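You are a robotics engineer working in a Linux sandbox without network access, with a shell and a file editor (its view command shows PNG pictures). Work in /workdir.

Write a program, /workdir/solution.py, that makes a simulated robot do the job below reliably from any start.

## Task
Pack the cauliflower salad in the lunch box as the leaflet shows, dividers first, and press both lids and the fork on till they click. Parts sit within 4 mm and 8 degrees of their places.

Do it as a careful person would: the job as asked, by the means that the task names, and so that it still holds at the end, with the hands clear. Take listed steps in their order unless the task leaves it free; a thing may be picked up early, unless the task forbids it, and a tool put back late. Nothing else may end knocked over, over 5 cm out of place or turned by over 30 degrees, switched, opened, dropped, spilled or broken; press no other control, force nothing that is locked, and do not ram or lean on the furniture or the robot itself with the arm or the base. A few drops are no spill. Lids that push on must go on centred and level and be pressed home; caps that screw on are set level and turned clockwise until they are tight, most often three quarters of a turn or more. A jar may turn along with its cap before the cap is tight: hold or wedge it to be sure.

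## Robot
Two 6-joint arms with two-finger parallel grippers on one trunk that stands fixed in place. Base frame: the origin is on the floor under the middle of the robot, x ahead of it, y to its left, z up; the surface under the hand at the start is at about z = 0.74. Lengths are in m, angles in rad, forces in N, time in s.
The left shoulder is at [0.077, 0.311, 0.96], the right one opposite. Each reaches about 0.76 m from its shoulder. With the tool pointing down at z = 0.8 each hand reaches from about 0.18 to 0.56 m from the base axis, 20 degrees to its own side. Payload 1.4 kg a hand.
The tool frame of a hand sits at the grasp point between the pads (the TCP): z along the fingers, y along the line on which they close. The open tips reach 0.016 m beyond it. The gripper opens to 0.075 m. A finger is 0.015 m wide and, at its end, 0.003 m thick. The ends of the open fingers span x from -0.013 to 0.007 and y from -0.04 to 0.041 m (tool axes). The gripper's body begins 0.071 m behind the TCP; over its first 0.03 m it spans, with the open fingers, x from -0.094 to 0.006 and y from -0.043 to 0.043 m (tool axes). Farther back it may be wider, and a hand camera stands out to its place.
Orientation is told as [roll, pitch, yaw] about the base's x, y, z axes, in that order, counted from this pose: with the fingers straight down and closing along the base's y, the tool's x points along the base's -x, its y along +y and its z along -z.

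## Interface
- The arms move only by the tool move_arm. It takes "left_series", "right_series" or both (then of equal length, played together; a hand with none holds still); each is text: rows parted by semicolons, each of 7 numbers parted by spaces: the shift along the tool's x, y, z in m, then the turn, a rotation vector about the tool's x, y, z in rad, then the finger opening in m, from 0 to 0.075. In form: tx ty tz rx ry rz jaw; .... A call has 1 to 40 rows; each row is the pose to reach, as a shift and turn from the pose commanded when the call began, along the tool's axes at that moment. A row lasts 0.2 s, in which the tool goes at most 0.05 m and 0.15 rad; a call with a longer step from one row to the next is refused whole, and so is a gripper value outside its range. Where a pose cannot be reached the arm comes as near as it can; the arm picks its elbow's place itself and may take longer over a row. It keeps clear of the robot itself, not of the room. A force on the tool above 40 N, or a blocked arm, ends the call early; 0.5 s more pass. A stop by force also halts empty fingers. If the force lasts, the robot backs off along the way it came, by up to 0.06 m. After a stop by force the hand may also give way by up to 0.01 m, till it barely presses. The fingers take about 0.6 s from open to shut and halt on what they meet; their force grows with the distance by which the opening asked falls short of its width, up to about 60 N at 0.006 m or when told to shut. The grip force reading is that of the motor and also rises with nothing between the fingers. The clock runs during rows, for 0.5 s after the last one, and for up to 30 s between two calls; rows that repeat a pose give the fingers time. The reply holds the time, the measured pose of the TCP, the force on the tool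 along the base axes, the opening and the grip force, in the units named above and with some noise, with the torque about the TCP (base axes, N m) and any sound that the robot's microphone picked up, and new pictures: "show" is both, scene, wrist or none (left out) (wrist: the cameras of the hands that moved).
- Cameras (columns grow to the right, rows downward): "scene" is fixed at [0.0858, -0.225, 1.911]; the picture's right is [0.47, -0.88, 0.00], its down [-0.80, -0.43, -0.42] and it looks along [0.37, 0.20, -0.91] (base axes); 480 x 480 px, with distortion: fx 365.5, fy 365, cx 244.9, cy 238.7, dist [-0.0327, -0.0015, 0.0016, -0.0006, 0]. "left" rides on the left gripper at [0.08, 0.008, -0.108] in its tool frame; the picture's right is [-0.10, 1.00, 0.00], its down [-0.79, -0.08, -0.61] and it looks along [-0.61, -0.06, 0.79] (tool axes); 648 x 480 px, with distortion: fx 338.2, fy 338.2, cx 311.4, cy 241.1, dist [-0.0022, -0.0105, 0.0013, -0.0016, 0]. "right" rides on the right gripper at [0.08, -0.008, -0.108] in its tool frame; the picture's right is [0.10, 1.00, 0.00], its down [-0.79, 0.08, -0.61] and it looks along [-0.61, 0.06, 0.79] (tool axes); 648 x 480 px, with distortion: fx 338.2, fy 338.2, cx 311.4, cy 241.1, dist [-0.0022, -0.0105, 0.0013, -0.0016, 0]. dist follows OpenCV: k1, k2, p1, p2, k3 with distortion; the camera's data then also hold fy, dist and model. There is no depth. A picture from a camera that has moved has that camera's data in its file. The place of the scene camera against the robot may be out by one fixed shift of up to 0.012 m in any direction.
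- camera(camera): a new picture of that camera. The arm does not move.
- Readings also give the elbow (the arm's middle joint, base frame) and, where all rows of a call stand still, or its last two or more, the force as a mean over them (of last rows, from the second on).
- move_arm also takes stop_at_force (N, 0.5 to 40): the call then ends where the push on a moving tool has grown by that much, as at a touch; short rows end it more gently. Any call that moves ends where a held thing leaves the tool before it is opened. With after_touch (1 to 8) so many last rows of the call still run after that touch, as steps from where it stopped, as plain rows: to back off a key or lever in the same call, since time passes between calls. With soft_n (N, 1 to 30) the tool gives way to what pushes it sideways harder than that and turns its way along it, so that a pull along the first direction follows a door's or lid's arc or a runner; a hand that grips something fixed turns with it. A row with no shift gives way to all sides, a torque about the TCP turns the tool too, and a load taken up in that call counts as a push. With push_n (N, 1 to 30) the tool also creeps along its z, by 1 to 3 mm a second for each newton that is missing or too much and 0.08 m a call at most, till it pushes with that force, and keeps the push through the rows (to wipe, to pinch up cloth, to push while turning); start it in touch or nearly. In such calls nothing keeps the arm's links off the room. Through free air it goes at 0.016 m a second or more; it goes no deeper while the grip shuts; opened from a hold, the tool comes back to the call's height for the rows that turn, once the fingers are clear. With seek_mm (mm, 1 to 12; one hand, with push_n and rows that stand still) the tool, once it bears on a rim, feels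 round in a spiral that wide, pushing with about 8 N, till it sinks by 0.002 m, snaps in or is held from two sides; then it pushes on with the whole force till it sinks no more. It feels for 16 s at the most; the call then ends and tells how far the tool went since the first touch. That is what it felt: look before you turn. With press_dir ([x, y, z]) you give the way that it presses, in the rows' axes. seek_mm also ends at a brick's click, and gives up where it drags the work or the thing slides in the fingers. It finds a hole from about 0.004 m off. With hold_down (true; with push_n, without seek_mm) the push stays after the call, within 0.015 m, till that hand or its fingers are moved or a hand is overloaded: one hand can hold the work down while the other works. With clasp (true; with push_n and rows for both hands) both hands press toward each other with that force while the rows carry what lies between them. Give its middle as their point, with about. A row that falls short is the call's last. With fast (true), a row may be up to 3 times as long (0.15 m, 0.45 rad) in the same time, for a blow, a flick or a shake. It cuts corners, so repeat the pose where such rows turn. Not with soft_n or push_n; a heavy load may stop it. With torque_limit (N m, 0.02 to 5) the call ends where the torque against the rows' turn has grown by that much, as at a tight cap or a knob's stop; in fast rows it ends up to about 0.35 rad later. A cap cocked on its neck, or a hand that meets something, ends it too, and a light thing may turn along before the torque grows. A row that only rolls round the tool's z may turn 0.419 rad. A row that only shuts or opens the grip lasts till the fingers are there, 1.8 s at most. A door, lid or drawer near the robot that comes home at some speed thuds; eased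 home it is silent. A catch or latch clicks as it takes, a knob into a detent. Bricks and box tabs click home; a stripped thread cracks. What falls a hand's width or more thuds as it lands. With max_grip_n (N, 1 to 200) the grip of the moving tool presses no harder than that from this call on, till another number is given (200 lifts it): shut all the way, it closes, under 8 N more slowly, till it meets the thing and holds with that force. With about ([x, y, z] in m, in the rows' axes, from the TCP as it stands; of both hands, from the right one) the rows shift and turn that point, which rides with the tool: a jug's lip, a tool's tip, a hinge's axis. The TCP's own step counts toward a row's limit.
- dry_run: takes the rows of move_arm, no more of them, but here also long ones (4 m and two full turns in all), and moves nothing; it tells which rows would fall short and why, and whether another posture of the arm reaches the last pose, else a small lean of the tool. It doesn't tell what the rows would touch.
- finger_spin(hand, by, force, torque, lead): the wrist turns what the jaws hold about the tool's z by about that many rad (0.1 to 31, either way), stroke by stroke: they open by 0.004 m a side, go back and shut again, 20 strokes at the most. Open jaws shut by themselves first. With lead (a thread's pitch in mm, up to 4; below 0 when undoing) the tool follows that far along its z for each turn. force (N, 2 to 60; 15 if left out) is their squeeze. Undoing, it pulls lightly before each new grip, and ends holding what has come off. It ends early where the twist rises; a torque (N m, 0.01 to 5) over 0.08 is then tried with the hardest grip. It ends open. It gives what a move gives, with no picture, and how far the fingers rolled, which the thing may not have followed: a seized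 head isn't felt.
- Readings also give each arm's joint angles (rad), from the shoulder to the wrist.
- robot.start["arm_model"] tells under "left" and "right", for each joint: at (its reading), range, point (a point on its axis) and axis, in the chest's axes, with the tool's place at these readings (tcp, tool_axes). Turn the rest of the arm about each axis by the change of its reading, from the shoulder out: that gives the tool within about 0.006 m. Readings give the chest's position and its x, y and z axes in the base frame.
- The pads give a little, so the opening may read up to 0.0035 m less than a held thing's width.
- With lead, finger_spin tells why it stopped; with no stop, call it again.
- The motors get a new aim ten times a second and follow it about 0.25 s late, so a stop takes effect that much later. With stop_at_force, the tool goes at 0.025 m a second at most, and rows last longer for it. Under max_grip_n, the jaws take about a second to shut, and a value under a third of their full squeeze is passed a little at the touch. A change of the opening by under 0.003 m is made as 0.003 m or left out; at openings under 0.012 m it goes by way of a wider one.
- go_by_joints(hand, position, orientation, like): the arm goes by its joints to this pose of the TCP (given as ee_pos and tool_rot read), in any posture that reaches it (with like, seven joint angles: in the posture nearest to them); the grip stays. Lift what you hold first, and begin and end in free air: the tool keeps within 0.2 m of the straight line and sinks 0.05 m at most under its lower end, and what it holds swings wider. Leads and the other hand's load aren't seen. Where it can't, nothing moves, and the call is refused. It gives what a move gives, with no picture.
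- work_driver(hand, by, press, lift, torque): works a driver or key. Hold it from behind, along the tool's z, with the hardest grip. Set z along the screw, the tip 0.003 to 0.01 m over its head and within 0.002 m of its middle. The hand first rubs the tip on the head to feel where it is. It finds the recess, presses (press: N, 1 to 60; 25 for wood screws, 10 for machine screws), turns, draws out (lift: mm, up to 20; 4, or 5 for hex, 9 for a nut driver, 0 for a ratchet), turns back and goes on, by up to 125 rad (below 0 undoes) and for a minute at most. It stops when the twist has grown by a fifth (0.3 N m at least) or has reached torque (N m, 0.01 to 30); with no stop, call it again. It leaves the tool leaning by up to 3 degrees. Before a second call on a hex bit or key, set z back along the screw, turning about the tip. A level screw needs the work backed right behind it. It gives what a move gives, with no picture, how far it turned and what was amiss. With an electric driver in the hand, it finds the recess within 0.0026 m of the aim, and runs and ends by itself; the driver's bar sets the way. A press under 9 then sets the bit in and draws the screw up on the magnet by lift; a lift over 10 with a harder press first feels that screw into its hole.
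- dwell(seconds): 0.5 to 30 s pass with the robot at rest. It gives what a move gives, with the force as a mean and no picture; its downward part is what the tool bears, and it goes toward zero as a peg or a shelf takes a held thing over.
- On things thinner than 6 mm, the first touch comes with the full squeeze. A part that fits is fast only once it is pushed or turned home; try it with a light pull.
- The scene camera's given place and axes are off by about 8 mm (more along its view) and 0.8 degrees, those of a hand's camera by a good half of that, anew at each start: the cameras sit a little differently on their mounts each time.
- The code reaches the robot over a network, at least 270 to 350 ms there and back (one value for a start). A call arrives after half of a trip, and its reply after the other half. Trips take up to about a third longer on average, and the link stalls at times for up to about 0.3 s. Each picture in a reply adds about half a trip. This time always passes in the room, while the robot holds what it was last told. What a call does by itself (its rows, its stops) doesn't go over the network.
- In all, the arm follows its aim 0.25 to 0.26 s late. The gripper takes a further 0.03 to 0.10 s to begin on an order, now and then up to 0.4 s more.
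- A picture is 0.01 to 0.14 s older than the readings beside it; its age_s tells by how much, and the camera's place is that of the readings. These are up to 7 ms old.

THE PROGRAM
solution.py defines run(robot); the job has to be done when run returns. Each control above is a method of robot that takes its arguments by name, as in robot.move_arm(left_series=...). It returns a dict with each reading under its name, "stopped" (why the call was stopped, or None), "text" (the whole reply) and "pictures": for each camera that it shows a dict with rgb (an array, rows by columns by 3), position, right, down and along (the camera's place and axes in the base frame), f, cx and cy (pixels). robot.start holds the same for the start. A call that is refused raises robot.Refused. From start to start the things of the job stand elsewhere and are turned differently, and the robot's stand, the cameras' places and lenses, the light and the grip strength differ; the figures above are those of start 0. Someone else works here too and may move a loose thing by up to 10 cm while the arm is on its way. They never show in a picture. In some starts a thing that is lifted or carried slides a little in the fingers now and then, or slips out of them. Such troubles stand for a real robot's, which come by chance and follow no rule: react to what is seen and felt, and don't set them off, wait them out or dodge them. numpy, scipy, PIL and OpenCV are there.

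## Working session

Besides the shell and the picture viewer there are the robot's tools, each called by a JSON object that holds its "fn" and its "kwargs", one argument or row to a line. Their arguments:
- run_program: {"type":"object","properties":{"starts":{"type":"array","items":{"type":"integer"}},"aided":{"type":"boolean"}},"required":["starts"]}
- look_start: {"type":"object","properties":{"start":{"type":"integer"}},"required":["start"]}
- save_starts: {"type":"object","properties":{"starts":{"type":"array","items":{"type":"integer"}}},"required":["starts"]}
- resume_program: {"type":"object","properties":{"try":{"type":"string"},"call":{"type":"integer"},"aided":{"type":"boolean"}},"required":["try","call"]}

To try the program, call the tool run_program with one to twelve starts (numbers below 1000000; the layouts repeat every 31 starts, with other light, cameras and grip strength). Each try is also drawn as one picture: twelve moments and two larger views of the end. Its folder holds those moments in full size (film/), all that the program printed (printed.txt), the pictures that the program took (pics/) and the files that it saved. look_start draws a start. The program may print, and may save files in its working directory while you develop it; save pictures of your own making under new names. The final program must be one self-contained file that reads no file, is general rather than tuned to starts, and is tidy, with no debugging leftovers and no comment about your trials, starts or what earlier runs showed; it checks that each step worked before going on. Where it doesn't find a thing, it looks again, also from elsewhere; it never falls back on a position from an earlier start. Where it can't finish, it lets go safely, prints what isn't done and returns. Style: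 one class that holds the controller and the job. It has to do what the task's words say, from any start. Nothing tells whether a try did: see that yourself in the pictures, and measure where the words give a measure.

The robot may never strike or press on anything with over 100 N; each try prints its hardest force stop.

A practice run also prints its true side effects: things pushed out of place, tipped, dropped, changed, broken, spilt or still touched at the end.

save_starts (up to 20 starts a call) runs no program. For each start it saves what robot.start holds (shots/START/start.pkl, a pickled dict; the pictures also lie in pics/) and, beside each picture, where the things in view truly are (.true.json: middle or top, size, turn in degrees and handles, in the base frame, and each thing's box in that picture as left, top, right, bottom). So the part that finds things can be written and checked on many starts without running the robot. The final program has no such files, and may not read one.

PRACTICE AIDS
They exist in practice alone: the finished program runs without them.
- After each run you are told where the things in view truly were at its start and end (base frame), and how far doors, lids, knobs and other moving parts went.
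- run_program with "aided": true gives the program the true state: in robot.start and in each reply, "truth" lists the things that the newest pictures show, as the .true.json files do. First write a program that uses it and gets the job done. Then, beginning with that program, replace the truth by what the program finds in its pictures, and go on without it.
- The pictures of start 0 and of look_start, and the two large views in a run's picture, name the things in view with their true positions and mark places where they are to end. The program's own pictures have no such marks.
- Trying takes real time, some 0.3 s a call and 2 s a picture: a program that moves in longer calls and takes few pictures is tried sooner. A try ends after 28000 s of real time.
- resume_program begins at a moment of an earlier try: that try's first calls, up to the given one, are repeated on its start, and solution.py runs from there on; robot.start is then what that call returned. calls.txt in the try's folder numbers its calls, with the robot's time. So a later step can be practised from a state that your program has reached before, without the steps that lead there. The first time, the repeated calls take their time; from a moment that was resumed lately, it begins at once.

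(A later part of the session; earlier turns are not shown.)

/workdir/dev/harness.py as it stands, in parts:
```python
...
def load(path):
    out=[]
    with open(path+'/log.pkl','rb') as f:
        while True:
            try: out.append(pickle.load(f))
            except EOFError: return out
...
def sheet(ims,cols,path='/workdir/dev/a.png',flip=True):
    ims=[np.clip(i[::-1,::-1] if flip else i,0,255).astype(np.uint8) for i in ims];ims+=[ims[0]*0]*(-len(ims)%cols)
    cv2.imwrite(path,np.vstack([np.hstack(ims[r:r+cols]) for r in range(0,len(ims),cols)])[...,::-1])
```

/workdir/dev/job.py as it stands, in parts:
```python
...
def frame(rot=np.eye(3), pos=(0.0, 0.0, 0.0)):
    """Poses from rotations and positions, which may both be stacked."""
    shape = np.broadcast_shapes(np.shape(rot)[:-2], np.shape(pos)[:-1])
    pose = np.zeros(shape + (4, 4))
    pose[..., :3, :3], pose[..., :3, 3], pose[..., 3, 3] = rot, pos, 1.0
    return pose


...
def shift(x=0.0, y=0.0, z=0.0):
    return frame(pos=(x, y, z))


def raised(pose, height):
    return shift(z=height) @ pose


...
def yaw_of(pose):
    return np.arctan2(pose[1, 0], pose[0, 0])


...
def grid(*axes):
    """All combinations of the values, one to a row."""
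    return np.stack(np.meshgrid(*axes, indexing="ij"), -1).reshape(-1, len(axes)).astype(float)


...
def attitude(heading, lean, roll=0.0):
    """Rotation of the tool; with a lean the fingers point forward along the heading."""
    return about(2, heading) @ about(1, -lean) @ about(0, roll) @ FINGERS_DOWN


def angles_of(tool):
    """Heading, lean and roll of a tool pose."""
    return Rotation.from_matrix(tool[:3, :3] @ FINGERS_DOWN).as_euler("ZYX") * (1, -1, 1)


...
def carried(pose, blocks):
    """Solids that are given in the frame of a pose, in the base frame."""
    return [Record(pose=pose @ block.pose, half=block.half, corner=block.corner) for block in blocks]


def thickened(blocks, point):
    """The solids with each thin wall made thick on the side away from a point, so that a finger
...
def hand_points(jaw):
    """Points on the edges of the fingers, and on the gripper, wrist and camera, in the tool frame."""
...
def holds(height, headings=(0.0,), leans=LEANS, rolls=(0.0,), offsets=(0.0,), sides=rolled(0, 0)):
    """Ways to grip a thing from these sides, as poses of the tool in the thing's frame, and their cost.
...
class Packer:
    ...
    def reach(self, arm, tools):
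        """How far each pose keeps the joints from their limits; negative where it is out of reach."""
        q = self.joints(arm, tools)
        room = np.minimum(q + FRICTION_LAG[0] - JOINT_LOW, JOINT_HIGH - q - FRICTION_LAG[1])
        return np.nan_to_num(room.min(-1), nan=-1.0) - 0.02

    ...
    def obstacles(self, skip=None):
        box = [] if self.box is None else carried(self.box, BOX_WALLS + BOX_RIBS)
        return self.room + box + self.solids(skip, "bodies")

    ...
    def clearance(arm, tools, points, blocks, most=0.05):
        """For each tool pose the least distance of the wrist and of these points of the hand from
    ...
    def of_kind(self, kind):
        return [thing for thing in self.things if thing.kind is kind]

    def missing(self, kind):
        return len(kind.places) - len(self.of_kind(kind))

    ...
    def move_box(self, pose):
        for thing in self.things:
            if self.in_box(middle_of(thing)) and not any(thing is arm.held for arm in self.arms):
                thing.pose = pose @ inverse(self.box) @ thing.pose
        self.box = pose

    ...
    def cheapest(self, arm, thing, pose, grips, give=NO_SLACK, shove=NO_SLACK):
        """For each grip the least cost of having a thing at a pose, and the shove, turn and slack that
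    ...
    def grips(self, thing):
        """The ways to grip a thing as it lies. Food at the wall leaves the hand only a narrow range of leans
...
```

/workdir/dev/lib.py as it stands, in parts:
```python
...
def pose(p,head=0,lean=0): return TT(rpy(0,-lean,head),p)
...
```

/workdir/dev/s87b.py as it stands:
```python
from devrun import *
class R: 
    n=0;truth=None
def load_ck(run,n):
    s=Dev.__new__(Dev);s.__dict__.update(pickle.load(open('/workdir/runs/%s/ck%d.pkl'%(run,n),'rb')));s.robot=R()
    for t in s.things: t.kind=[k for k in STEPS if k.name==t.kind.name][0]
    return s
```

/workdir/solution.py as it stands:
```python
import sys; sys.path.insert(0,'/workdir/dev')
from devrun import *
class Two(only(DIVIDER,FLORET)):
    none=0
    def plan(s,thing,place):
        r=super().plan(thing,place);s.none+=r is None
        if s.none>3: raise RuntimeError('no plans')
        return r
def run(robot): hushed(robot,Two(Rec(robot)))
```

```bash
cd /workdir/dev; cp final_v2.py ../solution.py; ls ../runs/065_start30 | grep ck | tr '\n' ' '; cat ../runs/065_start30/dev.txt | cut -c1-170 | tail -50; grep -n "PICK\|STUDY\|studied" ../runs/065_start339/dev.txt | cut -c1-160
```

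```text
ck111.pkl ck140.pkl ck159.pkl ck165.pkl ck171.pkl ck177.pkl ck73.pkl 54 SURVEY
73   missing [] unsure ['floret', 'floret', 'floret']
73 PICK divider [ 0.507 -0.28 ] right cost1.1 direct
75   confirm divider 1 sc1.00 seen1.00 d [-2.5, -0.6, -0.0] e[-2.1, -2.8, 0.3] t0/0
85   down [-0.6, -0.0, 0.7] [-0.2, 0.2, 0.3] att [89.0, 30.0, 0.0] F [-3.0, 1.0, 2.0]
89   grip sc0.78 seen0.26 w 2.2 d [0.8, 0.0, -0.9] [0.1, 0.8, 0.1] e[-2.4, 0.2, -0.1] t0/1
94   grip sc0.79 seen0.26 w 2.2 d [0.1, -0.0, -0.2] [0.0, 0.0, 0.0] e[-3.1, -1.1, -0.0] t0/0
99   grip sc0.79 seen0.26 w 2.2 d [0.0, -0.1, -0.1] [0.0, 0.1, 0.0] e[-3.0, -0.8, 0.3] t1/2
104   down [-0.4, -0.8, 3.0] [0.2, 0.4, 0.3] att [-0.0, 30.0, 0.0] F [-1.0, -1.0, 2.0]
104   SLOT from 53.0 to 3.0 el-0.60 F [-1.0, -1.0, 2.0]
108   let go est[-0.8, -0.1, 2.1] t0 F [1.0, 0.0, 2.0]
111   confirm divider 1 sc0.97 seen0.78 d [0.2, -0.3, 0.0] est[0.2, -0.3, 0.0] t0 TRUE[0.9, 0.8, 0.0] t0
111 PICK divider [ 0.463 -0.279] right cost0.5 direct
113   confirm divider 1 sc1.00 seen0.85 d [-1.1, -0.0, -0.0] e[-1.8, -1.4, 0.2] t0/0
123   down [-0.2, -0.6, 0.5] [0.1, -0.6, -0.0] att [89.0, 30.0, 0.0] F [1.0, 0.0, 2.0]
127   grip sc0.88 seen0.41 w 2.2 d [0.4, 0.0, -0.4] [0.1, 0.7, 0.2] e[-1.8, -0.8, -0.2] t0/1
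130   grip sc0.91 seen0.41 w 2.2 d [-0.4, -0.0, 0.5] [0.1, -0.4, 0.1] e[-0.9, -0.9, -1.3] t0/0
132   grip sc0.91 seen0.41 w 2.2 d [-0.1, -0.1, 0.0] [0.1, -0.1, 0.0] e[-0.9, -0.6, -0.1] t1/1
137   down [-0.2, -0.3, 1.1] [-0.0, 0.1, 0.0] att [0.0, 30.0, 0.0] F [-6.0, -3.0, 2.0]
137   SLOT from 55.8 to 1.1 el-0.55 F [-6.0, -3.0, 2.0]
137   let go est[-0.2, -0.3, 1.1] t0 F [-6.0, -3.0, 2.0]
140   confirm divider 1 sc1.00 seen0.72 d [-0.6, 0.1, -0.1] est[-0.6, 0.1, -0.1] t0 TRUE[0.1, 0.8, 0.0] t0
140 DONE divider
140 STUDY floret [0.524 0.485]
147   studied [0.8, 0.24, 0.19, 0.28, 0.2, 0.3, 0.24, 0.27, 0.28] e[0.4, 1.9, -0.7] t0/0
147 STUDY floret [0.46  0.447]
153   studied [0.86, 0.24, 0.25, 0.36, 0.27, 0.34, 0.21, 0.33, 0.28] e[1.6, 1.4, -0.9] t0/0
153 STUDY floret [0.454 0.081]
159   studied [0.86, 0.32, 0.33, 0.23, 0.28, 0.31, 0.36, 0.39, 0.26] e[-0.7, -0.2, 0.1] t0/0
159 NO PLAN floret [0.454 0.08  0.74 ] 0.0
159 STUDY floret [0.454 0.08 ]
165   studied [0.86, 0.32, 0.33, 0.22, 0.28, 0.31, 0.39, 0.38, 0.26] e[-0.3, -0.2, -0.1] t0/0
165 NO PLAN floret [0.636 0.37  0.748] 0.0
165 STUDY floret [0.636 0.37 ]
171   studied [0.83, 0.3, 0.28, 0.24, 0.25, 0.47, 0.24, 0.3, 0.34] e[1.5, 0.6, -1.0] t0/0
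171 NO PLAN floret [0.566 0.386 0.747] 0.0
171 STUDY floret [0.566 0.386]
177   studied [0.84, 0.25, 0.27, 0.31, 0.25, 0.45, 0.27, 0.39, 0.32] e[1.3, 0.5, -0.7] t0/0
177 NO PLAN floret [0.462 0.447 0.739] 0.0
Stopped: no plans
Not done: floret, cucumber chunk, corn cup, dressing pot, dressing pot lid, lunch box lid, fork
178 END 324 48
3:72 PICK divider [ 0.322 -0.224] right cost0.0 direct
13:103 PICK divider [ 0.278 -0.221] right cost0.0 direct
24:134 STUDY floret [0.579 0.305]
25:141   studied [0.8, 0.51, 0.74, 0.59, 0.37, 0.18, 0.22, 0.34, 0.23, 0.19, 0.46] e[-0.1, 0.3, -2.4] t0/29
26:141 STUDY floret [0.257 0.407]
27:147   studied [0.88, 0.23, 0.25, 0.33, 0.31, 0.25, 0.21, 0.28, 0.29] e[-0.1, 2.9, -0.6] t0/0
28:147 STUDY floret [0.277 0.254]
31:154   studied [0.04, 0.01] e[0.6, 0.1, -0.4] t0/0
32:154 PICK floret [0.436 0.276] left cost2.4 direct
39:186 PICK floret [0.278 0.255] left cost2.5 direct
48:222 PICK floret [0.402 0.347] left cost2.4 direct
55:249 PICK floret [0.578 0.304] left cost6.9 [0.29 0.18]
60:274 STUDY floret [0.288 0.18 ]
61:280   studied [0.55, 0.32, 0.45, 0.72, 0.39, 0.28, 0.17, 0.2, 0.19] e[-0.1, 0.7, 1.6] t65/65
62:280 PICK floret [0.287 0.185] right cost9.4 [ 0.33 -0.12]
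67:304 STUDY floret [ 0.328 -0.12 ]
68:310   studied [0.9] e[0.4, -0.5, -0.4] t0/0
69:310 PICK floret [ 0.325 -0.121] left cost2.4 direct
76:346 PICK floret [0.257 0.408] left cost0.5 direct
83:374 PICK floret [0.524 0.434] left cost1.5 direct
```

```bash
cd /workdir/dev; cat > s201.py <<'E'
from s135 import *
import time
s=load_ck('065_start30',159);s.say=lambda *a:0
print(s.box[:3,3],s.board[:3,3],dg(yaw_of(s.box)))
np.set_printoptions(linewidth=200,precision=3,suppress=True)
for kind in STEPS[1:]:
    t=s.of_kind(kind)[0]
    for i in range(len(kind.places)):
        seat=s.box@kind.places[i];out=[]
        for arm in s.arms:
            c,v=s.cheapest(arm,t,seat,kind.holds.poses,kind.slacks[i]);c=c+kind.holds.cost;j=c.argmin()
            tool=seat@v[j]@kind.holds.poses[j]
            out.append('%s %.1f att %s reach %.3f %.3f free %.1f n%d'%(arm.side,c[j],dg(angles_of(tool)),s.reach(arm,tool),s.reach(arm,raised(tool,HOVER)),1e3*s.clearance(arm,tool[None],hand_points(kind.width+.004),s.obstacles(t))[0],np.isfinite(c).sum()) if np.isfinite(c[j]) else '%s --'%arm.side)
        print(kind.name,i,*out,sep=' | ')
    for t in s.of_kind(kind):
        out=[]
        for arm in s.arms:
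            c,v=s.cheapest(arm,t,t.pose,kind.holds.poses);c=c+kind.holds.cost;j=c.argmin();tool=t.pose@v[j]@kind.holds.poses[j]
            out.append('%.1f %s'%(c[j],dg(angles_of(tool))))
        print('   take',t.pose[:2,3],out)
E
OMP_NUM_THREADS=1 python s201.py
```

```text
[ 0.6039 -0.0287  0.7401] [0.65   0.3069 0.74  ] -0.1
floret | 0 | left -- | right --
floret | 1 | left 8.2 att [-75.2, 44.8, 26.0] reach 0.338 0.271 free -0.2 n1 | right --
floret | 2 | left 4.6 att [-0.1, 29.9, 11.4] reach 0.281 0.111 free -0.6 n2 | right 4.8 att [-0.1, 29.9, 11.4] reach 0.228 0.066 free -0.6 n5
floret | 3 | left 3.5 att [-0.1, 29.9, -11.5] reach 0.534 0.425 free 0.2 n7 | right --
floret | 4 | left 0.7 att [-90.1, 15.0, 25.9] reach 0.381 0.260 free 6.3 n11 | right 5.5 att [30.0, 44.8, 5.5] reach 0.340 0.261 free 0.8 n10
floret | 5 | left 1.6 att [89.9, -0.1, -25.9] reach 0.091 0.092 free 6.7 n24 | right 1.6 att [90.0, 22.3, -25.9] reach 0.281 0.158 free 5.4 n2
   take [0.723 0.478] ['4.0 [0.0, 52.1, 5.7]', 'inf [-0.0, -22.3, -0.0]']
   take [0.636 0.37 ] ['0.3 [-0.0, 29.8, 0.0]', 'inf [0.0, -22.3, 0.0]']
   take [0.566 0.386] ['0.0 [120.0, -14.9, -0.0]', 'inf [0.0, -22.3, 0.0]']
   take [0.524 0.486] ['0.0 [120.0, -14.9, -0.0]', 'inf [-0.0, -22.3, -0.0]']
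   take [0.462 0.447] ['0.0 [105.0, -14.9, -0.0]', 'inf [-0.0, -22.3, -0.0]']
   take [0.454 0.08 ] ['0.0 [60.0, -14.9, -0.0]', '0.1 [75.0, 22.3, -0.0]']
cucumber chunk | 0 | left -- | right 7.1 att [88.7, 50.8, -17.6] reach 0.303 0.197 free 5.6 n5
cucumber chunk | 1 | left 8.4 att [-55.2, 40.9, -7.5] reach 0.316 0.155 free -0.9 n1 | right 5.5 att [56.7, 29.7, 6.4] reach 0.381 0.203 free -0.2 n11
cucumber chunk | 2 | left -- | right 5.5 att [60.0, 37.3, -0.2] reach 0.310 0.142 free 1.2 n6
   take [0.583 0.139] ['0.2 [0.0, 26.1, -0.0]', 'inf [-0.0, -22.3, -0.0]']
   take [0.566 0.303] ['0.0 [105.0, -18.6, -0.0]', 'inf [0.0, -22.3, 0.0]']
   take [0.572 0.231] ['0.0 [105.0, -18.6, -0.0]', 'inf [0.0, -22.3, 0.0]']
corn cup | 0 | left -- | right 1.6 att [60.0, 22.4, -0.2] reach 0.385 0.202 free 2.1 n5
   take [0.473 0.174] ['0.0 [60.0, -7.5, 0.0]', '0.6 [30.0, 44.7, 0.0]']
dressing pot | 0 | left -- | right 4.1 att [-0.1, 37.4, -0.1] reach 0.361 0.228 free 0.6 n2
   take [0.483 0.276] ['0.0 [60.0, -7.4, 0.0]', 'inf [0.0, -7.4, 0.0]']
dressing pot lid | 0 | left -- | right 4.5 att [45.0, 37.3, -0.2] reach 0.264 0.081 free 0.7 n2
   take [0.455 0.364] ['0.7 [90.0, -0.0, 0.0]', 'inf [-0.0, -22.3, -0.0]']
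lunch box lid | 0 | left 4.5 att [-0.0, 52.3, -0.1] reach 0.407 0.279 free 11.8 n1 | right 2.1 att [-0.1, 37.4, -0.1] reach 0.301 0.079 free 11.9 n3
   take [ 0.672 -0.379] ['inf [3.6, -22.3, 0.1]', '0.5 [3.5, 37.3, 0.1]']
fork | 0 | left 6.5 att [-105.3, 50.6, 19.4] reach 0.240 0.007 free 31.1 n1 | right 6.6 att [105.1, 50.4, -19.3] reach 0.226 0.007 free 5.6 n1
   take [ 0.465 -0.103] ['1.9 [-65.6, 44.7, 0.0]', '0.0 [-65.6, -0.0, 0.0]']
```

```bash
cd /workdir/dev; cat > s202.py <<'E'
from s135 import *
import time,glob,sys
np.set_printoptions(linewidth=200,precision=3,suppress=True)
def error_sets(n):
    out=[]
    for d in sorted(glob.glob('../runs/0[56]*_start*'))[::-1]:
        cks=sorted(glob.glob(d+'/ck*.pkl'),key=lambda f:int(f.split('ck')[-1][:-4]))
        if cks:
            c=pickle.load(open(cks[0],'rb'));e=[a.errors for a in c['arms']]
            if len(e[0])==20 and not any(np.abs(e[0]-o[0]).max()<.01 for o in out): out.append(e)
        if len(out)==n: break
    return out
def places(s):
    row=[]
    for kind in STEPS[1:]:
        t=s.of_kind(kind)[0]
        for i in range(len(kind.places)):
            seat=s.box@kind.places[i]
            row.append(min((s.cheapest(arm,t,seat,kind.holds.poses,kind.slacks[i])[0]+kind.holds.cost).min() for arm in s.arms))
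    return row
if __name__=='__main__':
    E=error_sets(30);pickle.dump(E,open('errsets.pkl','wb'));print(len(E))
    s=load_ck('065_start30',159);s.say=lambda *a:0;b=s.box
    for dx,dy in ((0,0),(-.01,0),(-.02,0),(-.03,0),(-.04,0),(-.02,.03),(-.02,-.03),(0,.04)):
        s.move_box(shift(dx,dy)@b);t0=time.time()
        for e in E[:4]:
            s.left.errors,s.right.errors=e
            print(dx,dy,' '.join('%4.1f'%c for c in places(s)))
    print(time.time()-t0)
E
OMP_NUM_THREADS=1 python s202.py
```

```text
30
0 0  4.3  5.8  4.2  3.0  0.6  0.6  6.9  5.4  5.3  1.6  4.1  4.4  2.0  4.4
0 0  inf  8.2  4.6  3.5  0.7  1.6  7.1  5.5  5.5  1.6  4.1  4.5  2.1  6.5
0 0  5.1  6.3  4.2  3.0  0.6  0.7  7.0  5.5  5.4  1.6  4.1  4.5  2.1  4.9
0 0  5.1  6.3  4.2  3.0  0.6  0.7  7.0  5.5  5.4  1.6  4.1  4.4  2.1  5.0
-0.01 0  3.5  5.1  4.2  3.0  0.6  0.6  5.6  5.1  4.3  1.2  4.1  3.9  1.5  1.6
-0.01 0  5.3  7.1  4.2  3.2  0.7  1.0  5.8  5.1  4.5  1.4  4.1  3.9  1.5  5.6
-0.01 0  4.0  5.6  4.2  3.0  0.6  0.6  5.7  5.1  4.4  1.3  4.1  3.9  1.5  1.8
-0.01 0  4.1  5.6  4.2  3.0  0.6  0.6  5.7  5.1  4.4  1.2  4.1  3.9  1.5  1.9
-0.02 0  3.2  4.4  3.7  3.0  0.4  0.6  4.8  4.7  3.8  0.6  3.2  2.4  1.5  1.5
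-0.02 0  4.3  5.6  4.2  3.0  0.6  0.6  4.9  4.7  3.8  0.8  3.3  2.6  1.5  4.3
-0.02 0  3.4  4.6  4.2  3.0  0.6  0.6  4.9  4.7  3.8  0.8  3.3  2.5  1.5  1.3
-0.02 0  3.4  4.6  4.2  3.0  0.6  0.6  4.9  4.7  3.8  0.8  3.2  2.5  1.5  1.3
-0.03 0  2.9  4.0  3.7  2.9  0.4  0.6  3.6  4.4  2.9  0.7  2.4  2.0  1.2  1.3
-0.03 0  3.5  4.7  4.1  3.0  0.6  0.6  3.8  4.4  3.1  0.7  2.5  2.0  1.5  1.2
-0.03 0  3.1  4.4  3.7  3.0  0.4  0.6  3.7  4.4  3.0  0.7  2.5  2.0  1.5  1.2
-0.03 0  3.1  4.4  3.7  3.0  0.4  0.6  3.7  4.4  3.0  0.7  2.5  2.0  1.5  1.2
-0.04 0  2.8  2.5  3.7  2.9  0.2  0.6  2.6  3.8  2.4  0.6  2.1  1.3  0.5  1.0
-0.04 0  3.2  4.4  3.8  3.0  0.4  0.6  3.1  4.0  2.4  0.6  2.3  2.0  0.6  1.1
-0.04 0  2.9  3.0  3.7  2.9  0.4  0.6  3.0  3.9  2.4  0.6  2.2  1.4  0.6  1.0
-0.04 0  2.9  3.1  3.7  2.9  0.4  0.6  3.0  3.9  2.4  0.6  2.2  1.4  0.6  1.0
-0.02 0.03  2.9  2.9  3.7  2.9  0.4  0.6  5.6  5.2  4.4  1.0  4.1  3.0  1.6  1.0
-0.02 0.03  3.4  4.7  3.8  3.0  0.6  0.6  5.7  5.2  4.6  1.2  4.1  3.9  2.1  1.3
-0.02 0.03  2.9  3.5  3.7  2.9  0.4  0.6  5.6  5.2  4.5  1.1  4.1  3.9  2.0  1.0
-0.02 0.03  2.9  3.5  3.7  2.9  0.4  0.6  5.6  5.2  4.5  1.1  4.1  3.9  2.0  1.0
-0.02 -0.03  3.8  4.4  3.8  3.0  0.6  0.6  3.7  4.3  3.0  0.6  2.4  2.1  0.6  1.6
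-0.02 -0.03  5.5  4.5  3.8  3.5  0.7  0.7  3.9  4.4  3.2  0.6  2.5  2.2  0.7  1.7
-0.02 -0.03  4.4  4.5  3.9  3.0  0.6  0.6  3.8  4.3  3.1  0.6  2.4  2.1  0.7  1.7
-0.02 -0.03  4.4  4.4  3.8  3.0  0.6  0.6  3.8  4.3  3.1  0.6  2.4  2.1  0.7  1.7
0 0.04  3.2  4.5  3.7  3.0  0.6  0.6  7.6  5.9  6.8  2.4  6.3  5.5  3.0  1.2
0 0.04  5.1  5.8  4.2  3.0  0.6  0.6  7.7  5.9  6.9  2.4  6.3  5.7  3.0  5.9
0 0.04  3.6  5.0  3.8  3.0  0.6  0.6  7.6  5.9  6.8  2.4  6.3  5.6  3.0  1.8
0 0.04  3.6  5.0  3.8  3.0  0.6  0.6  7.6  5.9  6.8  2.4  6.3  5.6  3.0  1.8
6.784076929092407
```

```bash
cd /workdir/dev; cat > s203.py <<'E'
from s202 import *
from multiprocessing import Pool
E=pickle.load(open('errsets.pkl','rb'))
def layouts():
    out={}
    for d in sorted(glob.glob('../runs/0[2-9]*_start*'))[::-1]:
        k=int(d.split('start')[-1])%31
        ns=sorted(int(f.split('ck')[-1][:-4]) for f in glob.glob(d+'/ck*.pkl'))
        if ns and k not in out and ns[0]<110: out[k]=(d.split('/')[-1],ns[0])
    return out
def fresh(run,n):
    s=load_ck(run,n);s.say=lambda *a:0;s.shunned=[];s.room=ROBOT_BODY+carried(s.board,[BOARD,LEAFLET,WALL])
    for i,t in enumerate(s.of_kind(DIVIDER)): t.start=t.pose;t.pose=s.seat(DIVIDER,i);t.place=i
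    return s
def job(item):
    k,(run,n)=item;s=fresh(run,n);rows=[];takes=[]
    if any(s.missing(q) for q in STEPS): return '%d incomplete'%k
    for e in E:
        s.left.errors,s.right.errors=e;rows.append(places(s))
        takes.append([min((s.cheapest(a,t,t.pose,w.poses)[0]+w.cost).min() for a in s.arms) for t in s.things if t.kind is not DIVIDER for w in [s.grips(t)]])
    rows=np.array(rows);takes=np.array(takes);names=[t.kind.name[:6] for t in s.things if t.kind is not DIVIDER]
    return '%2d %s max %s inf %d | takes %s'%(k,s.box[:2,3].round(2),' '.join('%4.1f'%c for c in rows.max(0)),np.isinf(rows).any(1).sum(),[(n,round(float(np.median(c)),1),int(np.isinf(c).sum())) for n,c in zip(names,takes.T) if c.max()>4])
if __name__=='__main__':
    L=layouts();print(sorted(set(range(31))-set(L)))
    with Pool(2) as p:
        for r in p.imap(job,sorted(L.items())): print(r,flush=True)
E
time OMP_NUM_THREADS=1 python s203.py
```

```text
[18, 19, 20, 21, 22, 23, 24, 26, 27, 28]
 0 [ 0.5  -0.17] max  2.1  2.0  2.5  2.5  0.0  0.0  1.1  1.1  0.0  0.4  0.0  0.0  0.0  0.1 inf 0 | takes []
 1 [0.49 0.04] max  2.1  2.1  2.9  2.2  0.0  0.1  1.4  1.5  0.1  0.4  0.3  0.1  0.1  0.0 inf 0 | takes []
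 2 [0.5  0.02] max  2.1  2.1  2.9  2.2  0.0  0.1  1.6  1.8  0.4  0.4  0.3  0.3  0.1  0.2 inf 0 | takes []
 3 [ 0.44 -0.11] max  2.1  1.8  2.4  2.3  0.1  0.0  1.1  1.1  0.0  0.4  0.0  0.0  0.0  0.0 inf 0 | takes []
 4 [ 0.42 -0.06] max  2.1  1.8  2.4  1.8  0.0  0.0  1.1  1.1  0.0  0.4  0.0  0.0  0.0  0.0 inf 0 | takes []
 5 [ 0.44 -0.11] max  2.1  1.8  2.4  2.2  0.0  0.0  1.1  1.1  0.0  0.4  0.0  0.1  0.0  0.0 inf 0 | takes []
 6 [ 0.5  -0.03] max  2.1  2.1  3.0  2.4  0.1  0.1  1.4  1.5  0.1  0.4  0.3  0.1  0.1  0.5 inf 0 | takes []
 7 [0.55 0.07] max  2.1  2.1  3.6  2.4  0.1  0.2  3.2  4.1  2.4  1.6  4.9  3.9  0.3  0.3 inf 0 | takes []
Still running in the background as job /tmp/bash_jobs.1000/c5fb606521fa (pid 5520).
```

```bash
cd /workdir/runs/063_start339; ls pics | grep -v json | tr '\n' ' ' | cut -c1-2500; echo; awk '{printf "%s:%s ", $1, substr($4,1,1)}' calls.txt | cut -c1-3500
```

```text
000_left.png 000_right.png 000_scene.png 004_right.png 007_right.png 010_right.png 012_right.png 015_right.png 017_right.png 020_right.png 023_right.png 026_right.png 029_right.png 032_right.png 035_right.png 037_right.png 042_left.png 045_left.png 048_left.png 051_left.png 054_left.png 056_left.png 059_left.png 061_left.png 064_left.png 066_left.png 069_left.png 071_left.png 074_left.png 076_left.png 078_left.png 081_left.png 083_left.png 087_right.png 089_right.png 091_right.png 094_right.png 097_right.png 111_right.png 117_right.png 123_right.png 128_right.png 139_right.png 142_right.png 155_right.png 162_right.png 164_right.png 172_right.png 175_left.png 177_left.png 179_left.png 182_left.png 184_left.png 186_left.png 190_left.png 192_left.png 194_left.png 196_left.png 210_left.png 216_left.png 222_left.png 226_left.png 242_left.png 248_left.png 254_left.png 256_left.png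 268_left.png 270_left.png 272_left.png 275_left.png 291_left.png 294_left.png 296_left.png 298_left.png 311_left.png 319_left.png 324_left.png 331_left.png 334_left.png 347_left.png 356_left.png 359_left.png 365_left.png 367_left.png 378_left.png 385_left.png 393_left.png 396_left.png 398_left.png 400_left.png 402_left.png 404_left.png 406_left.png 408_left.png 410_left.png 412_left.png 414_left.png 416_left.png 419_left.png 421_left.png 423_left.png 425_left.png 427_left.png 429_left.png 431_left.png 433_left.png 435_left.png 437_left.png 440_left.png 442_left.png 444_left.png 446_left.png 448_left.png 450_left.png 452_left.png 454_left.png 456_left.png 458_left.png 460_left.png 462_left.png 465_left.png 467_left.png 469_left.png 471_left.png 473_left.png 475_left.png 477_left.png 479_left.png 481_left.png 483_left.png 485_left.png 487_left.png 490_left.png 492_left.png 494_left.png 496_left.png 498_left.png 500_left.png 502_left.png 504_left.png 506_left.png 508_left.png 510_left.png 512_left.png 514_left.png 517_left.png 519_left.png 521_left.png 523_left.png 525_left.png 527_left.png 529_left.png 531_left.png 533_left.png 535_left.png 537_left.png 539_left.png 541_left.png 544_left.png 546_left.png 548_left.png 550_left.png 552_left.png 554_left.png 556_left.png 558_left.png 560_left.png 562_left.png 564_left.png 566_left.png 568_left.png 571_left.png 573_left.png 575_left.png 

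1:m 2:m 3:c 4:m 5:c 6:m 7:c 8:m 9:c 10:m 11:c 12:m 13:c 14:m 15:c 16:m 17:c 18:m 19:c 20:m 21:c 22:m 23:c 24:m 25:c 26:m 27:c 28:m 29:m 30:c 31:m 32:c 33:m 34:c 35:m 36:c 37:m 38:c 39:m 40:c 41:m 42:c 43:m 44:c 45:m 46:c 47:m 48:c 49:m 50:c 51:m 52:c 53:m 54:c 55:m 56:c 57:m 58:c 59:m 60:c 61:m 62:c 63:m 64:m 65:c 66:m 67:c 68:m 69:c 70:m 71:c 72:m 73:c 74:m 75:m 76:m 77:m 78:m 79:m 80:m 81:m 82:m 83:m 84:m 85:c 86:m 87:m 88:m 89:m 90:m 91:c 92:m 93:m 94:m 95:m 96:c 97:m 98:m 99:m 100:m 101:c 102:m 103:m 104:m 105:m 106:m 107:m 108:m 109:m 110:m 111:c 112:m 113:c 114:m 115:m 116:m 117:m 118:m 119:m 120:m 121:m 122:m 123:m 124:m 125:c 126:m 127:m 128:m 129:m 130:m 131:c 132:m 133:c 134:m 135:m 136:m 137:m 138:m 139:m 140:c 141:m 142:m 143:c 144:m 145:c 146:m 147:c 148:m 149:c 150:m 151:c 152:m 153:c 154:m 155:m 156:c 157:m 158:c 159:m 160:c 161:m 162:c 163:m 164:m 165:m 166:m 167:m 168:m 169:m 170:m 171:m 172:m 173:m 174:c 175:m 176:m 177:m 178:m 179:m 180:c 181:m 182:m 183:m 184:m 185:m 186:c 187:m 188:m 189:c 190:m 191:m 192:m 193:m 194:m 195:m 196:m 197:m 198:m 199:m 200:m 201:m 202:m 203:m 204:c 205:m 206:m 207:m 208:m 209:m 210:c 211:m 212:m 213:m 214:m 215:c 216:m 217:c 218:m 219:m 220:m 221:m 222:m 223:m 224:m 225:m 226:m 227:m 228:c 229:m 230:c 231:m 232:c 233:m 234:c 235:m 236:m 237:m 238:m 239:m 240:m 241:m 242:m 243:m 244:m 245:m 246:m 247:g 248:d 249:m 250:c 251:m 252:c 253:m 254:c 255:m 256:c 257:m 258:m 259:m 260:m 261:m 262:m 263:m 264:m 265:m 266:m 267:m 268:c 269:m 270:m 271:m 272:m 273:m 274:m 275:m 276:c 277:m 278:m 279:m 280:m 281:c 282:m 283:m 284:m 285:m 286:m 287:m 288:c 289:m 290:c 291:m 292:m 293:m 294:m 295:m 296:m 297:m 298:m 299:m 300:m 301:m 302:m 303:c 304:m 305:m 306:m 307:m 308:m 309:m 310:m 311:c 312:m 313:m 314:c 315:m 316:m 317:m 318:m 319:m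 320:c 321:m 322:c 323:m 324:m 325:m 326:m 327:m 328:m 329:m 330:m 331:m 332:c 333:m 334:m 335:m 336:m 337:m 338:m 339:c 340:m 341:m 342:m 343:m 344:m 345:m 346:m 347:c 348:m 349:c 350:m 351:c 352:m 353:c 354:m 355:c 356:m 357:c 358:m 359:c 360:m 361:c 362:m 363:c 364:m 365:c 366:m 367:c 368:m 369:c 370:m 371:c 372:m 373:c 374:m 375:c 376:m 377:c 378:m 379:c 380:m 381:c 382:m 383:c 384:m 385:c 386:m 387:c 388:m 389:c 390:m 391:c 392:m 393:c 394:m 395:c 396:m 397:c 398:m 399:c 400:m 401:c 402:m 403:c 404:m 405:c 406:m 407:c 408:m 409:c 410:m 411:c 412:m 413:c 414:m 415:c 416:m 417:c 418:m 419:c 420:m 421:c 422:m 423:c 424:m 425:c 426:m 427:c 428:m 429:c 430:m 431:c 432:m 433:c 434:m 435:c 436:m 437:c 438:m 439:c 440:m 441:c 442:m 443:c 444:m 445:c 446:m 447:c 448:m 449:c 450:m 451:c 452:m 453:c 454:m 455:c 456:m 457:c 458:m 459:c 460:m 461:c 462:m 463:c 464:m 465:c 466:m 467:c 468:m 469:c 470:m 471:c 472:m 473:c 474:m 475:c 476:m 477:c 478:m 479:c 480:m 481:c 482:m 483:c 484:m 485:c 486:m 487:c 488:m 489:c 490:m 491:c 492:m 493:c 494:m 495:c 496:m 497:c 498:m 499:c 500:m 501:c 502:m 503:c 504:m 505:c 506:m 507:c 508:m 509:c 510:m 511:c 512:m 513:c 514:m 515:c 516:m 517:c 518:m 519:c 520:m 521:c 522:m 
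```

View /workdir/runs/063_start339/film.png

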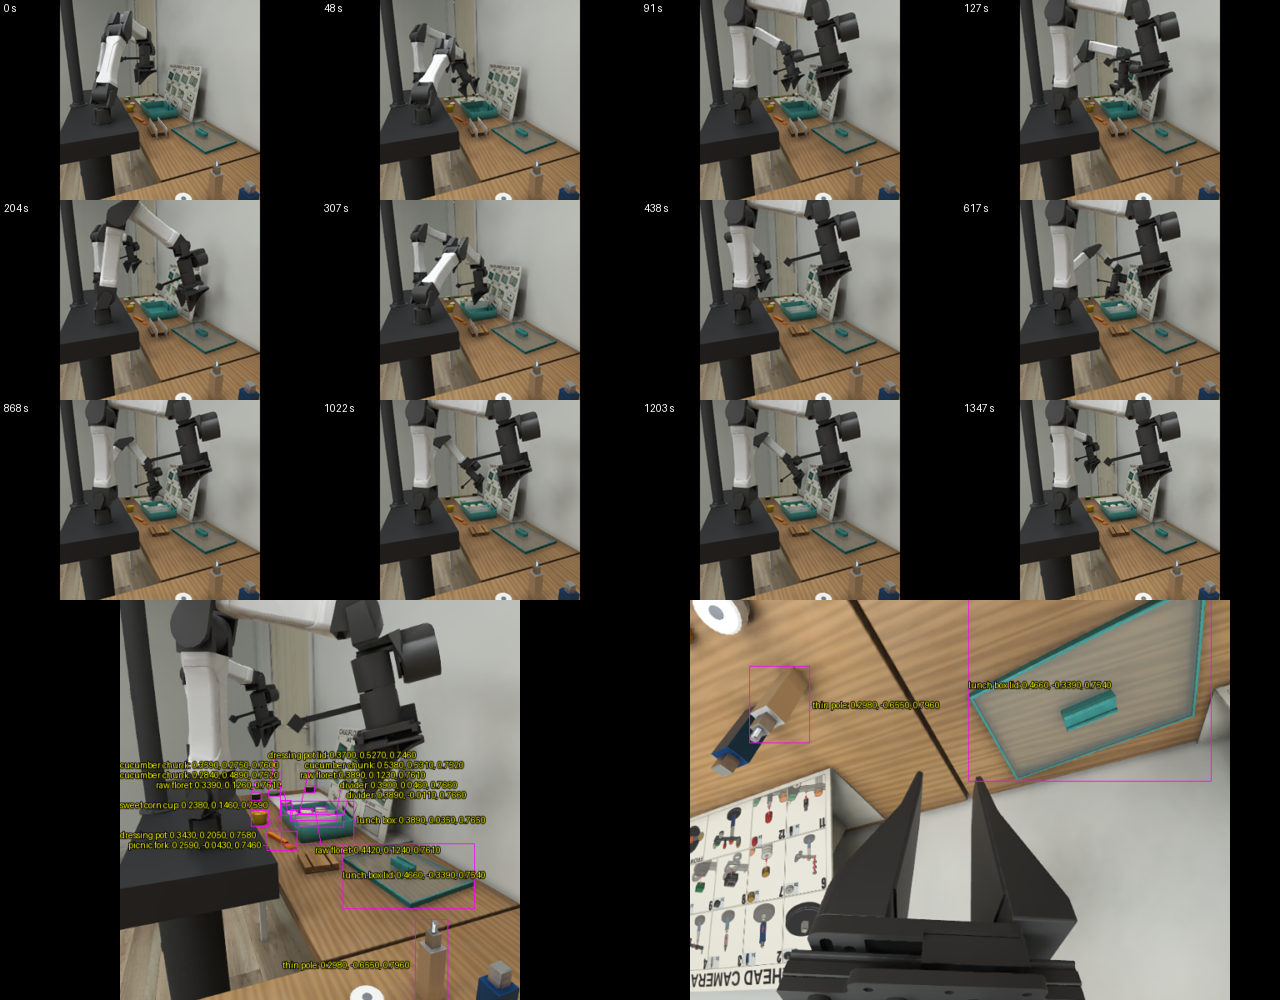

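```bash
cd /workdir/dev; cat > s204.py <<'E'
from harness import *
from PIL import Image
ims=[np.array(Image.open('../runs/063_start339/pics/%03d_left.png'%n).convert('RGB')) for n in (177,256,268,270,272,275,291,294,296)]
sheet(ims,3)
E
python s204.py; sed -n 228,250p ../runs/063_start339/calls.txt | tr '\n' ';'; cat /tmp/bash_jobs.1000/c5fb606521fa/stdout | tail -n +10
```

```text
228 628.6 s camera;229 633.7 s move_arm;230 634.1 s camera;231 638.4 s move_arm;232 638.8 s camera;233 659.5 s move_arm;234 659.8 s camera;235 662.5 s move_arm;236 664.8 s move_arm;237 667.5 s move_arm;238 669.8 s move_arm;239 671.6 s move_arm;240 673.5 s move_arm;241 675.0 s move_arm;242 676.5 s move_arm;243 678.6 s move_arm;244 680.5 s move_arm;245 682.4 s move_arm;246 686.0 s move_arm;247 687.1 s go_by_joints;248 688.5 s dwell;249 692.8 s move_arm;250 693.4 s camera;
```

View /workdir/dev/a.png

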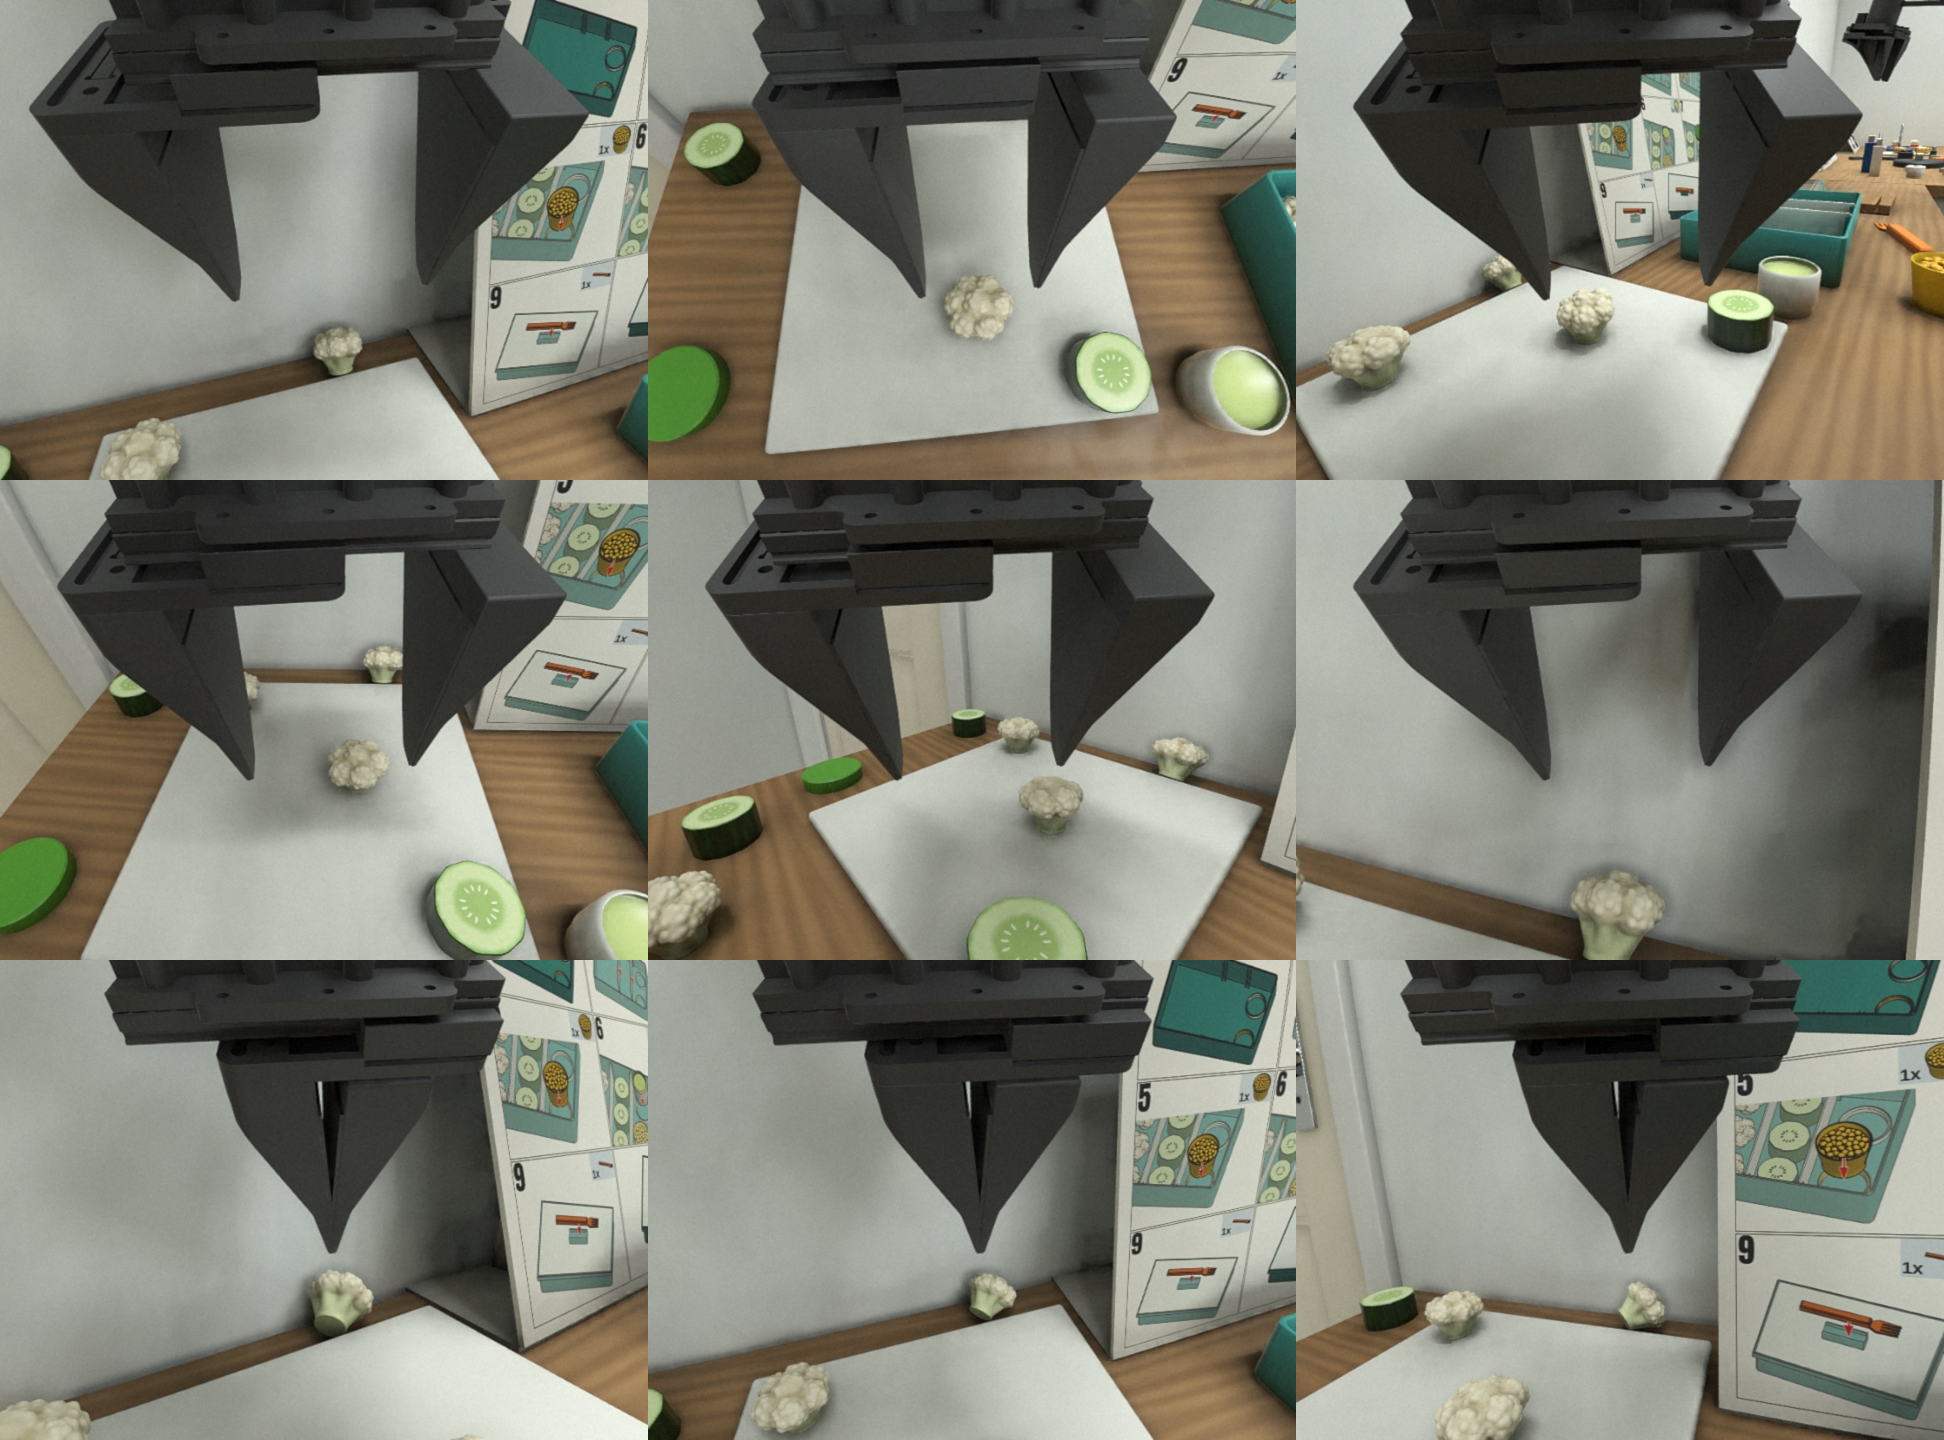

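```bash
cat /tmp/bash_jobs.1000/c5fb606521fa/stdout | tail -n +10; top -bn1 | head -12
```

```text
top - 00:14:51 up  3:06,  0 users,  load average: 2.21, 1.91, 1.32
Tasks: 85 total, 3 running, 82 sleep, 0 d-sleep, 0 stopped, 0 zombie
%Cpu(s): 95.2 us,  4.8 sy,  0.0 ni,  0.0 id,  0.0 wa,  0.0 hi,  0.0 si,  0.0 st 
MiB Mem :   3984.7 total,   3431.3 free,    446.8 used,    348.8 buff/cache     
MiB Swap:      0.0 total,      0.0 free,      0.0 used.   3538.0 avail Mem 

  PID USER      PR  NI    VIRT    RES    SHR S  %CPU  %MEM     TIME+ COMMAND
 5525 agent     20   0  423492  69568  15004 R  97.7   1.7  10:09.13 python3.13
 5524 agent     20   0  416228  62432  15004 R  92.8   1.5  10:06.83 python3.13
  450 root      20   0       0      0      0 I   4.9   0.0   1:13.98 kdamond.0
    1 root      10 -10   65548  13172   9956 S   0.0   0.3   1:27.83 process_a+
    2 root      20   0       0      0      0 S   0.0   0.0   0:00.00 kthreadd
```

```bash
kill -- -$(cat /tmp/bash_jobs.1000/c5fb606521fa/pid); cd /workdir/dev; sed -i 's/for r in p.imap(job,sorted(L.items()))/for r in p.imap(job,[(k,L[k]) for k in map(int,sys.argv[1:])])/' s203.py; time OMP_NUM_THREADS=1 python s203.py 16 30 14 12
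```

```text
[18, 19, 20, 21, 22, 23, 24, 26, 27, 28]
16 [ 0.58 -0.03] max  4.0  5.0  4.1  3.0  0.6  0.6  7.0  5.1  5.2  1.6  4.0  4.5  1.4  1.9 inf 0 | takes []
30 [ 0.6  -0.03] max  inf  8.1  4.5  3.5  0.7  1.5  7.8  5.8  6.7  2.4  4.8  6.0  2.9  6.4 inf 6 | takes [('floret', 2.4, 4)]
14 [ 0.54 -0.08] max  2.2  2.7  3.0  2.9  0.2  0.2  1.6  3.8  1.7  0.4  2.1  2.0  0.1  0.7 inf 0 | takes []
12 [0.51 0.04] max  2.1  2.1  3.0  2.2  0.0  0.1  1.6  1.8  0.5  0.6  1.2  0.4  0.1  0.1 inf 0 | takes []
real	3m29.333s
user	6m8.811s
sys	0m16.693s
```

```bash
cd /workdir/dev; cat > s205.py <<'E'
from s203 import *
s=fresh('065_start30',73)
t=s.of_kind(FLORET)[0];far=max(s.of_kind(FLORET),key=lambda t:t.pose[0,3])
def best(pose,t,hover,drops=(0,.005,.01),arms=None):
    out=[]
    for arm in arms or s.arms:
      for drop in drops:
        h,l,r=grid(np.radians(range(-120,121,5)),np.arange(.1,1.2,.04),np.arange(-.6,.61,.1)).T
        rot=attitude(h,l,r);tools=frame(rot,pose[:3,3]+(0.022+drop)*UP-rot@PAD)
        room=np.minimum(s.reach(arm,tools),s.reach(arm,raised(tools,hover)));ok=room>0
        if not ok.any(): out.append('--');continue
        blocks=thickened(s.obstacles(t),pose[:3,3])
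        free=np.concatenate([s.clearance(arm,b,hand_points(.044),blocks,.007) for b in np.array_split(tools[ok],10)])
        j=np.argmax(free+.002*room[ok]);out.append('%s d%d free %.1f room %.2f %s'%(arm.side[0],drop*1e3,free[j]*1e3,room[ok][j],np.round(np.degrees([h[ok][j],l[ok][j],r[ok][j]]))))
    return out
for n,e in enumerate(E):
    s.left.errors,s.right.errors=e
    c=min((s.cheapest(a,t,s.seat(FLORET,0),FLORET.holds.poses,FLORET.slacks[0])[0]).min() for a in s.arms)
    d=s.cheapest(s.left,far,far.pose,FLORET.holds.poses)[0].min()
    if np.isinf(c): print(n,'place',e[0][:6],*best(s.seat(FLORET,0),t,HOVER,arms=[s.left]),*best(s.seat(FLORET,0),t,0.04,(0,),arms=[s.left]),sep=' | ')
    if np.isinf(d): print(n,'take',*best(far.pose,far,HOVER,(0,),[s.left]),*best(far.pose,far,.03,(0,),[s.left]),sep=' | ')
E
time OMP_NUM_THREADS=1 python s205.py
```

```text
1 | place | [ 0.001 -0.007 -0.007 -0.041 -0.015 -0.082] | l d0 free 2.3 room 0.25 [-80.  26.  34.] | l d5 free 2.8 room 0.19 [-75.  26.  34.] | l d10 free 3.5 room 0.09 [-70.  26.  34.] | l d0 free 2.3 room 0.31 [-80.  26.  34.]
13 | place | [-0.009  0.004 -0.004 -0.057  0.023  0.012] | l d0 free 2.3 room 0.24 [-80.  26.  34.] | l d5 free 2.8 room 0.18 [-75.  26.  34.] | l d10 free 3.5 room 0.08 [-70.  26.  34.] | l d0 free 2.3 room 0.29 [-80.  26.  34.]
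13 | take | l d0 free 0.8 room 0.04 [-40.  42.  34.] | l d0 free 0.8 room 0.08 [-40.  42.  34.]
15 | place | [ 0.002  0.002 -0.009 -0.044 -0.003  0.024] | l d0 free 2.3 room 0.29 [-80.  26.  34.] | l d5 free 3.3 room 0.05 [-70.  24.  34.] | l d10 free 3.5 room 0.14 [-70.  26.  34.] | l d0 free 2.3 room 0.33 [-80.  26.  34.]
17 | place | [-0.008  0.002 -0.011 -0.044  0.037  0.014] | l d0 free 2.3 room 0.30 [-80.  26.  34.] | l d5 free 3.3 room 0.06 [-70.  24.  34.] | l d10 free 3.5 room 0.15 [-70.  26.  34.] | l d0 free 2.3 room 0.34 [-80.  26.  34.]
17 | take | l d0 free 0.8 room 0.06 [-40.  42.  34.] | l d0 free 2.3 room 0.00 [-30.  45.  29.]
23 | place | [ 0.002  0.001 -0.006 -0.057  0.009 -0.02 ] | l d0 free 2.3 room 0.25 [-80.  26.  34.] | l d5 free 2.8 room 0.19 [-75.  26.  34.] | l d10 free 3.5 room 0.10 [-70.  26.  34.] | l d0 free 2.3 room 0.30 [-80.  26.  34.]
23 | take | l d0 free 0.8 room 0.03 [-40.  42.  34.] | l d0 free 0.8 room 0.07 [-40.  42.  34.]
29 | place | [-0.005  0.004 -0.004 -0.057  0.023  0.013] | l d0 free 2.3 room 0.25 [-80.  26.  34.] | l d5 free 2.8 room 0.19 [-75.  26.  34.] | l d10 free 3.5 room 0.10 [-70.  26.  34.] | l d0 free 2.3 room 0.30 [-80.  26.  34.]
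29 | take | l d0 free 0.8 room 0.04 [-40.  42.  34.] | l d0 free 0.8 room 0.08 [-40.  42.  34.]
real	0m10.743s
user	0m9.921s
sys	0m0.795s
```

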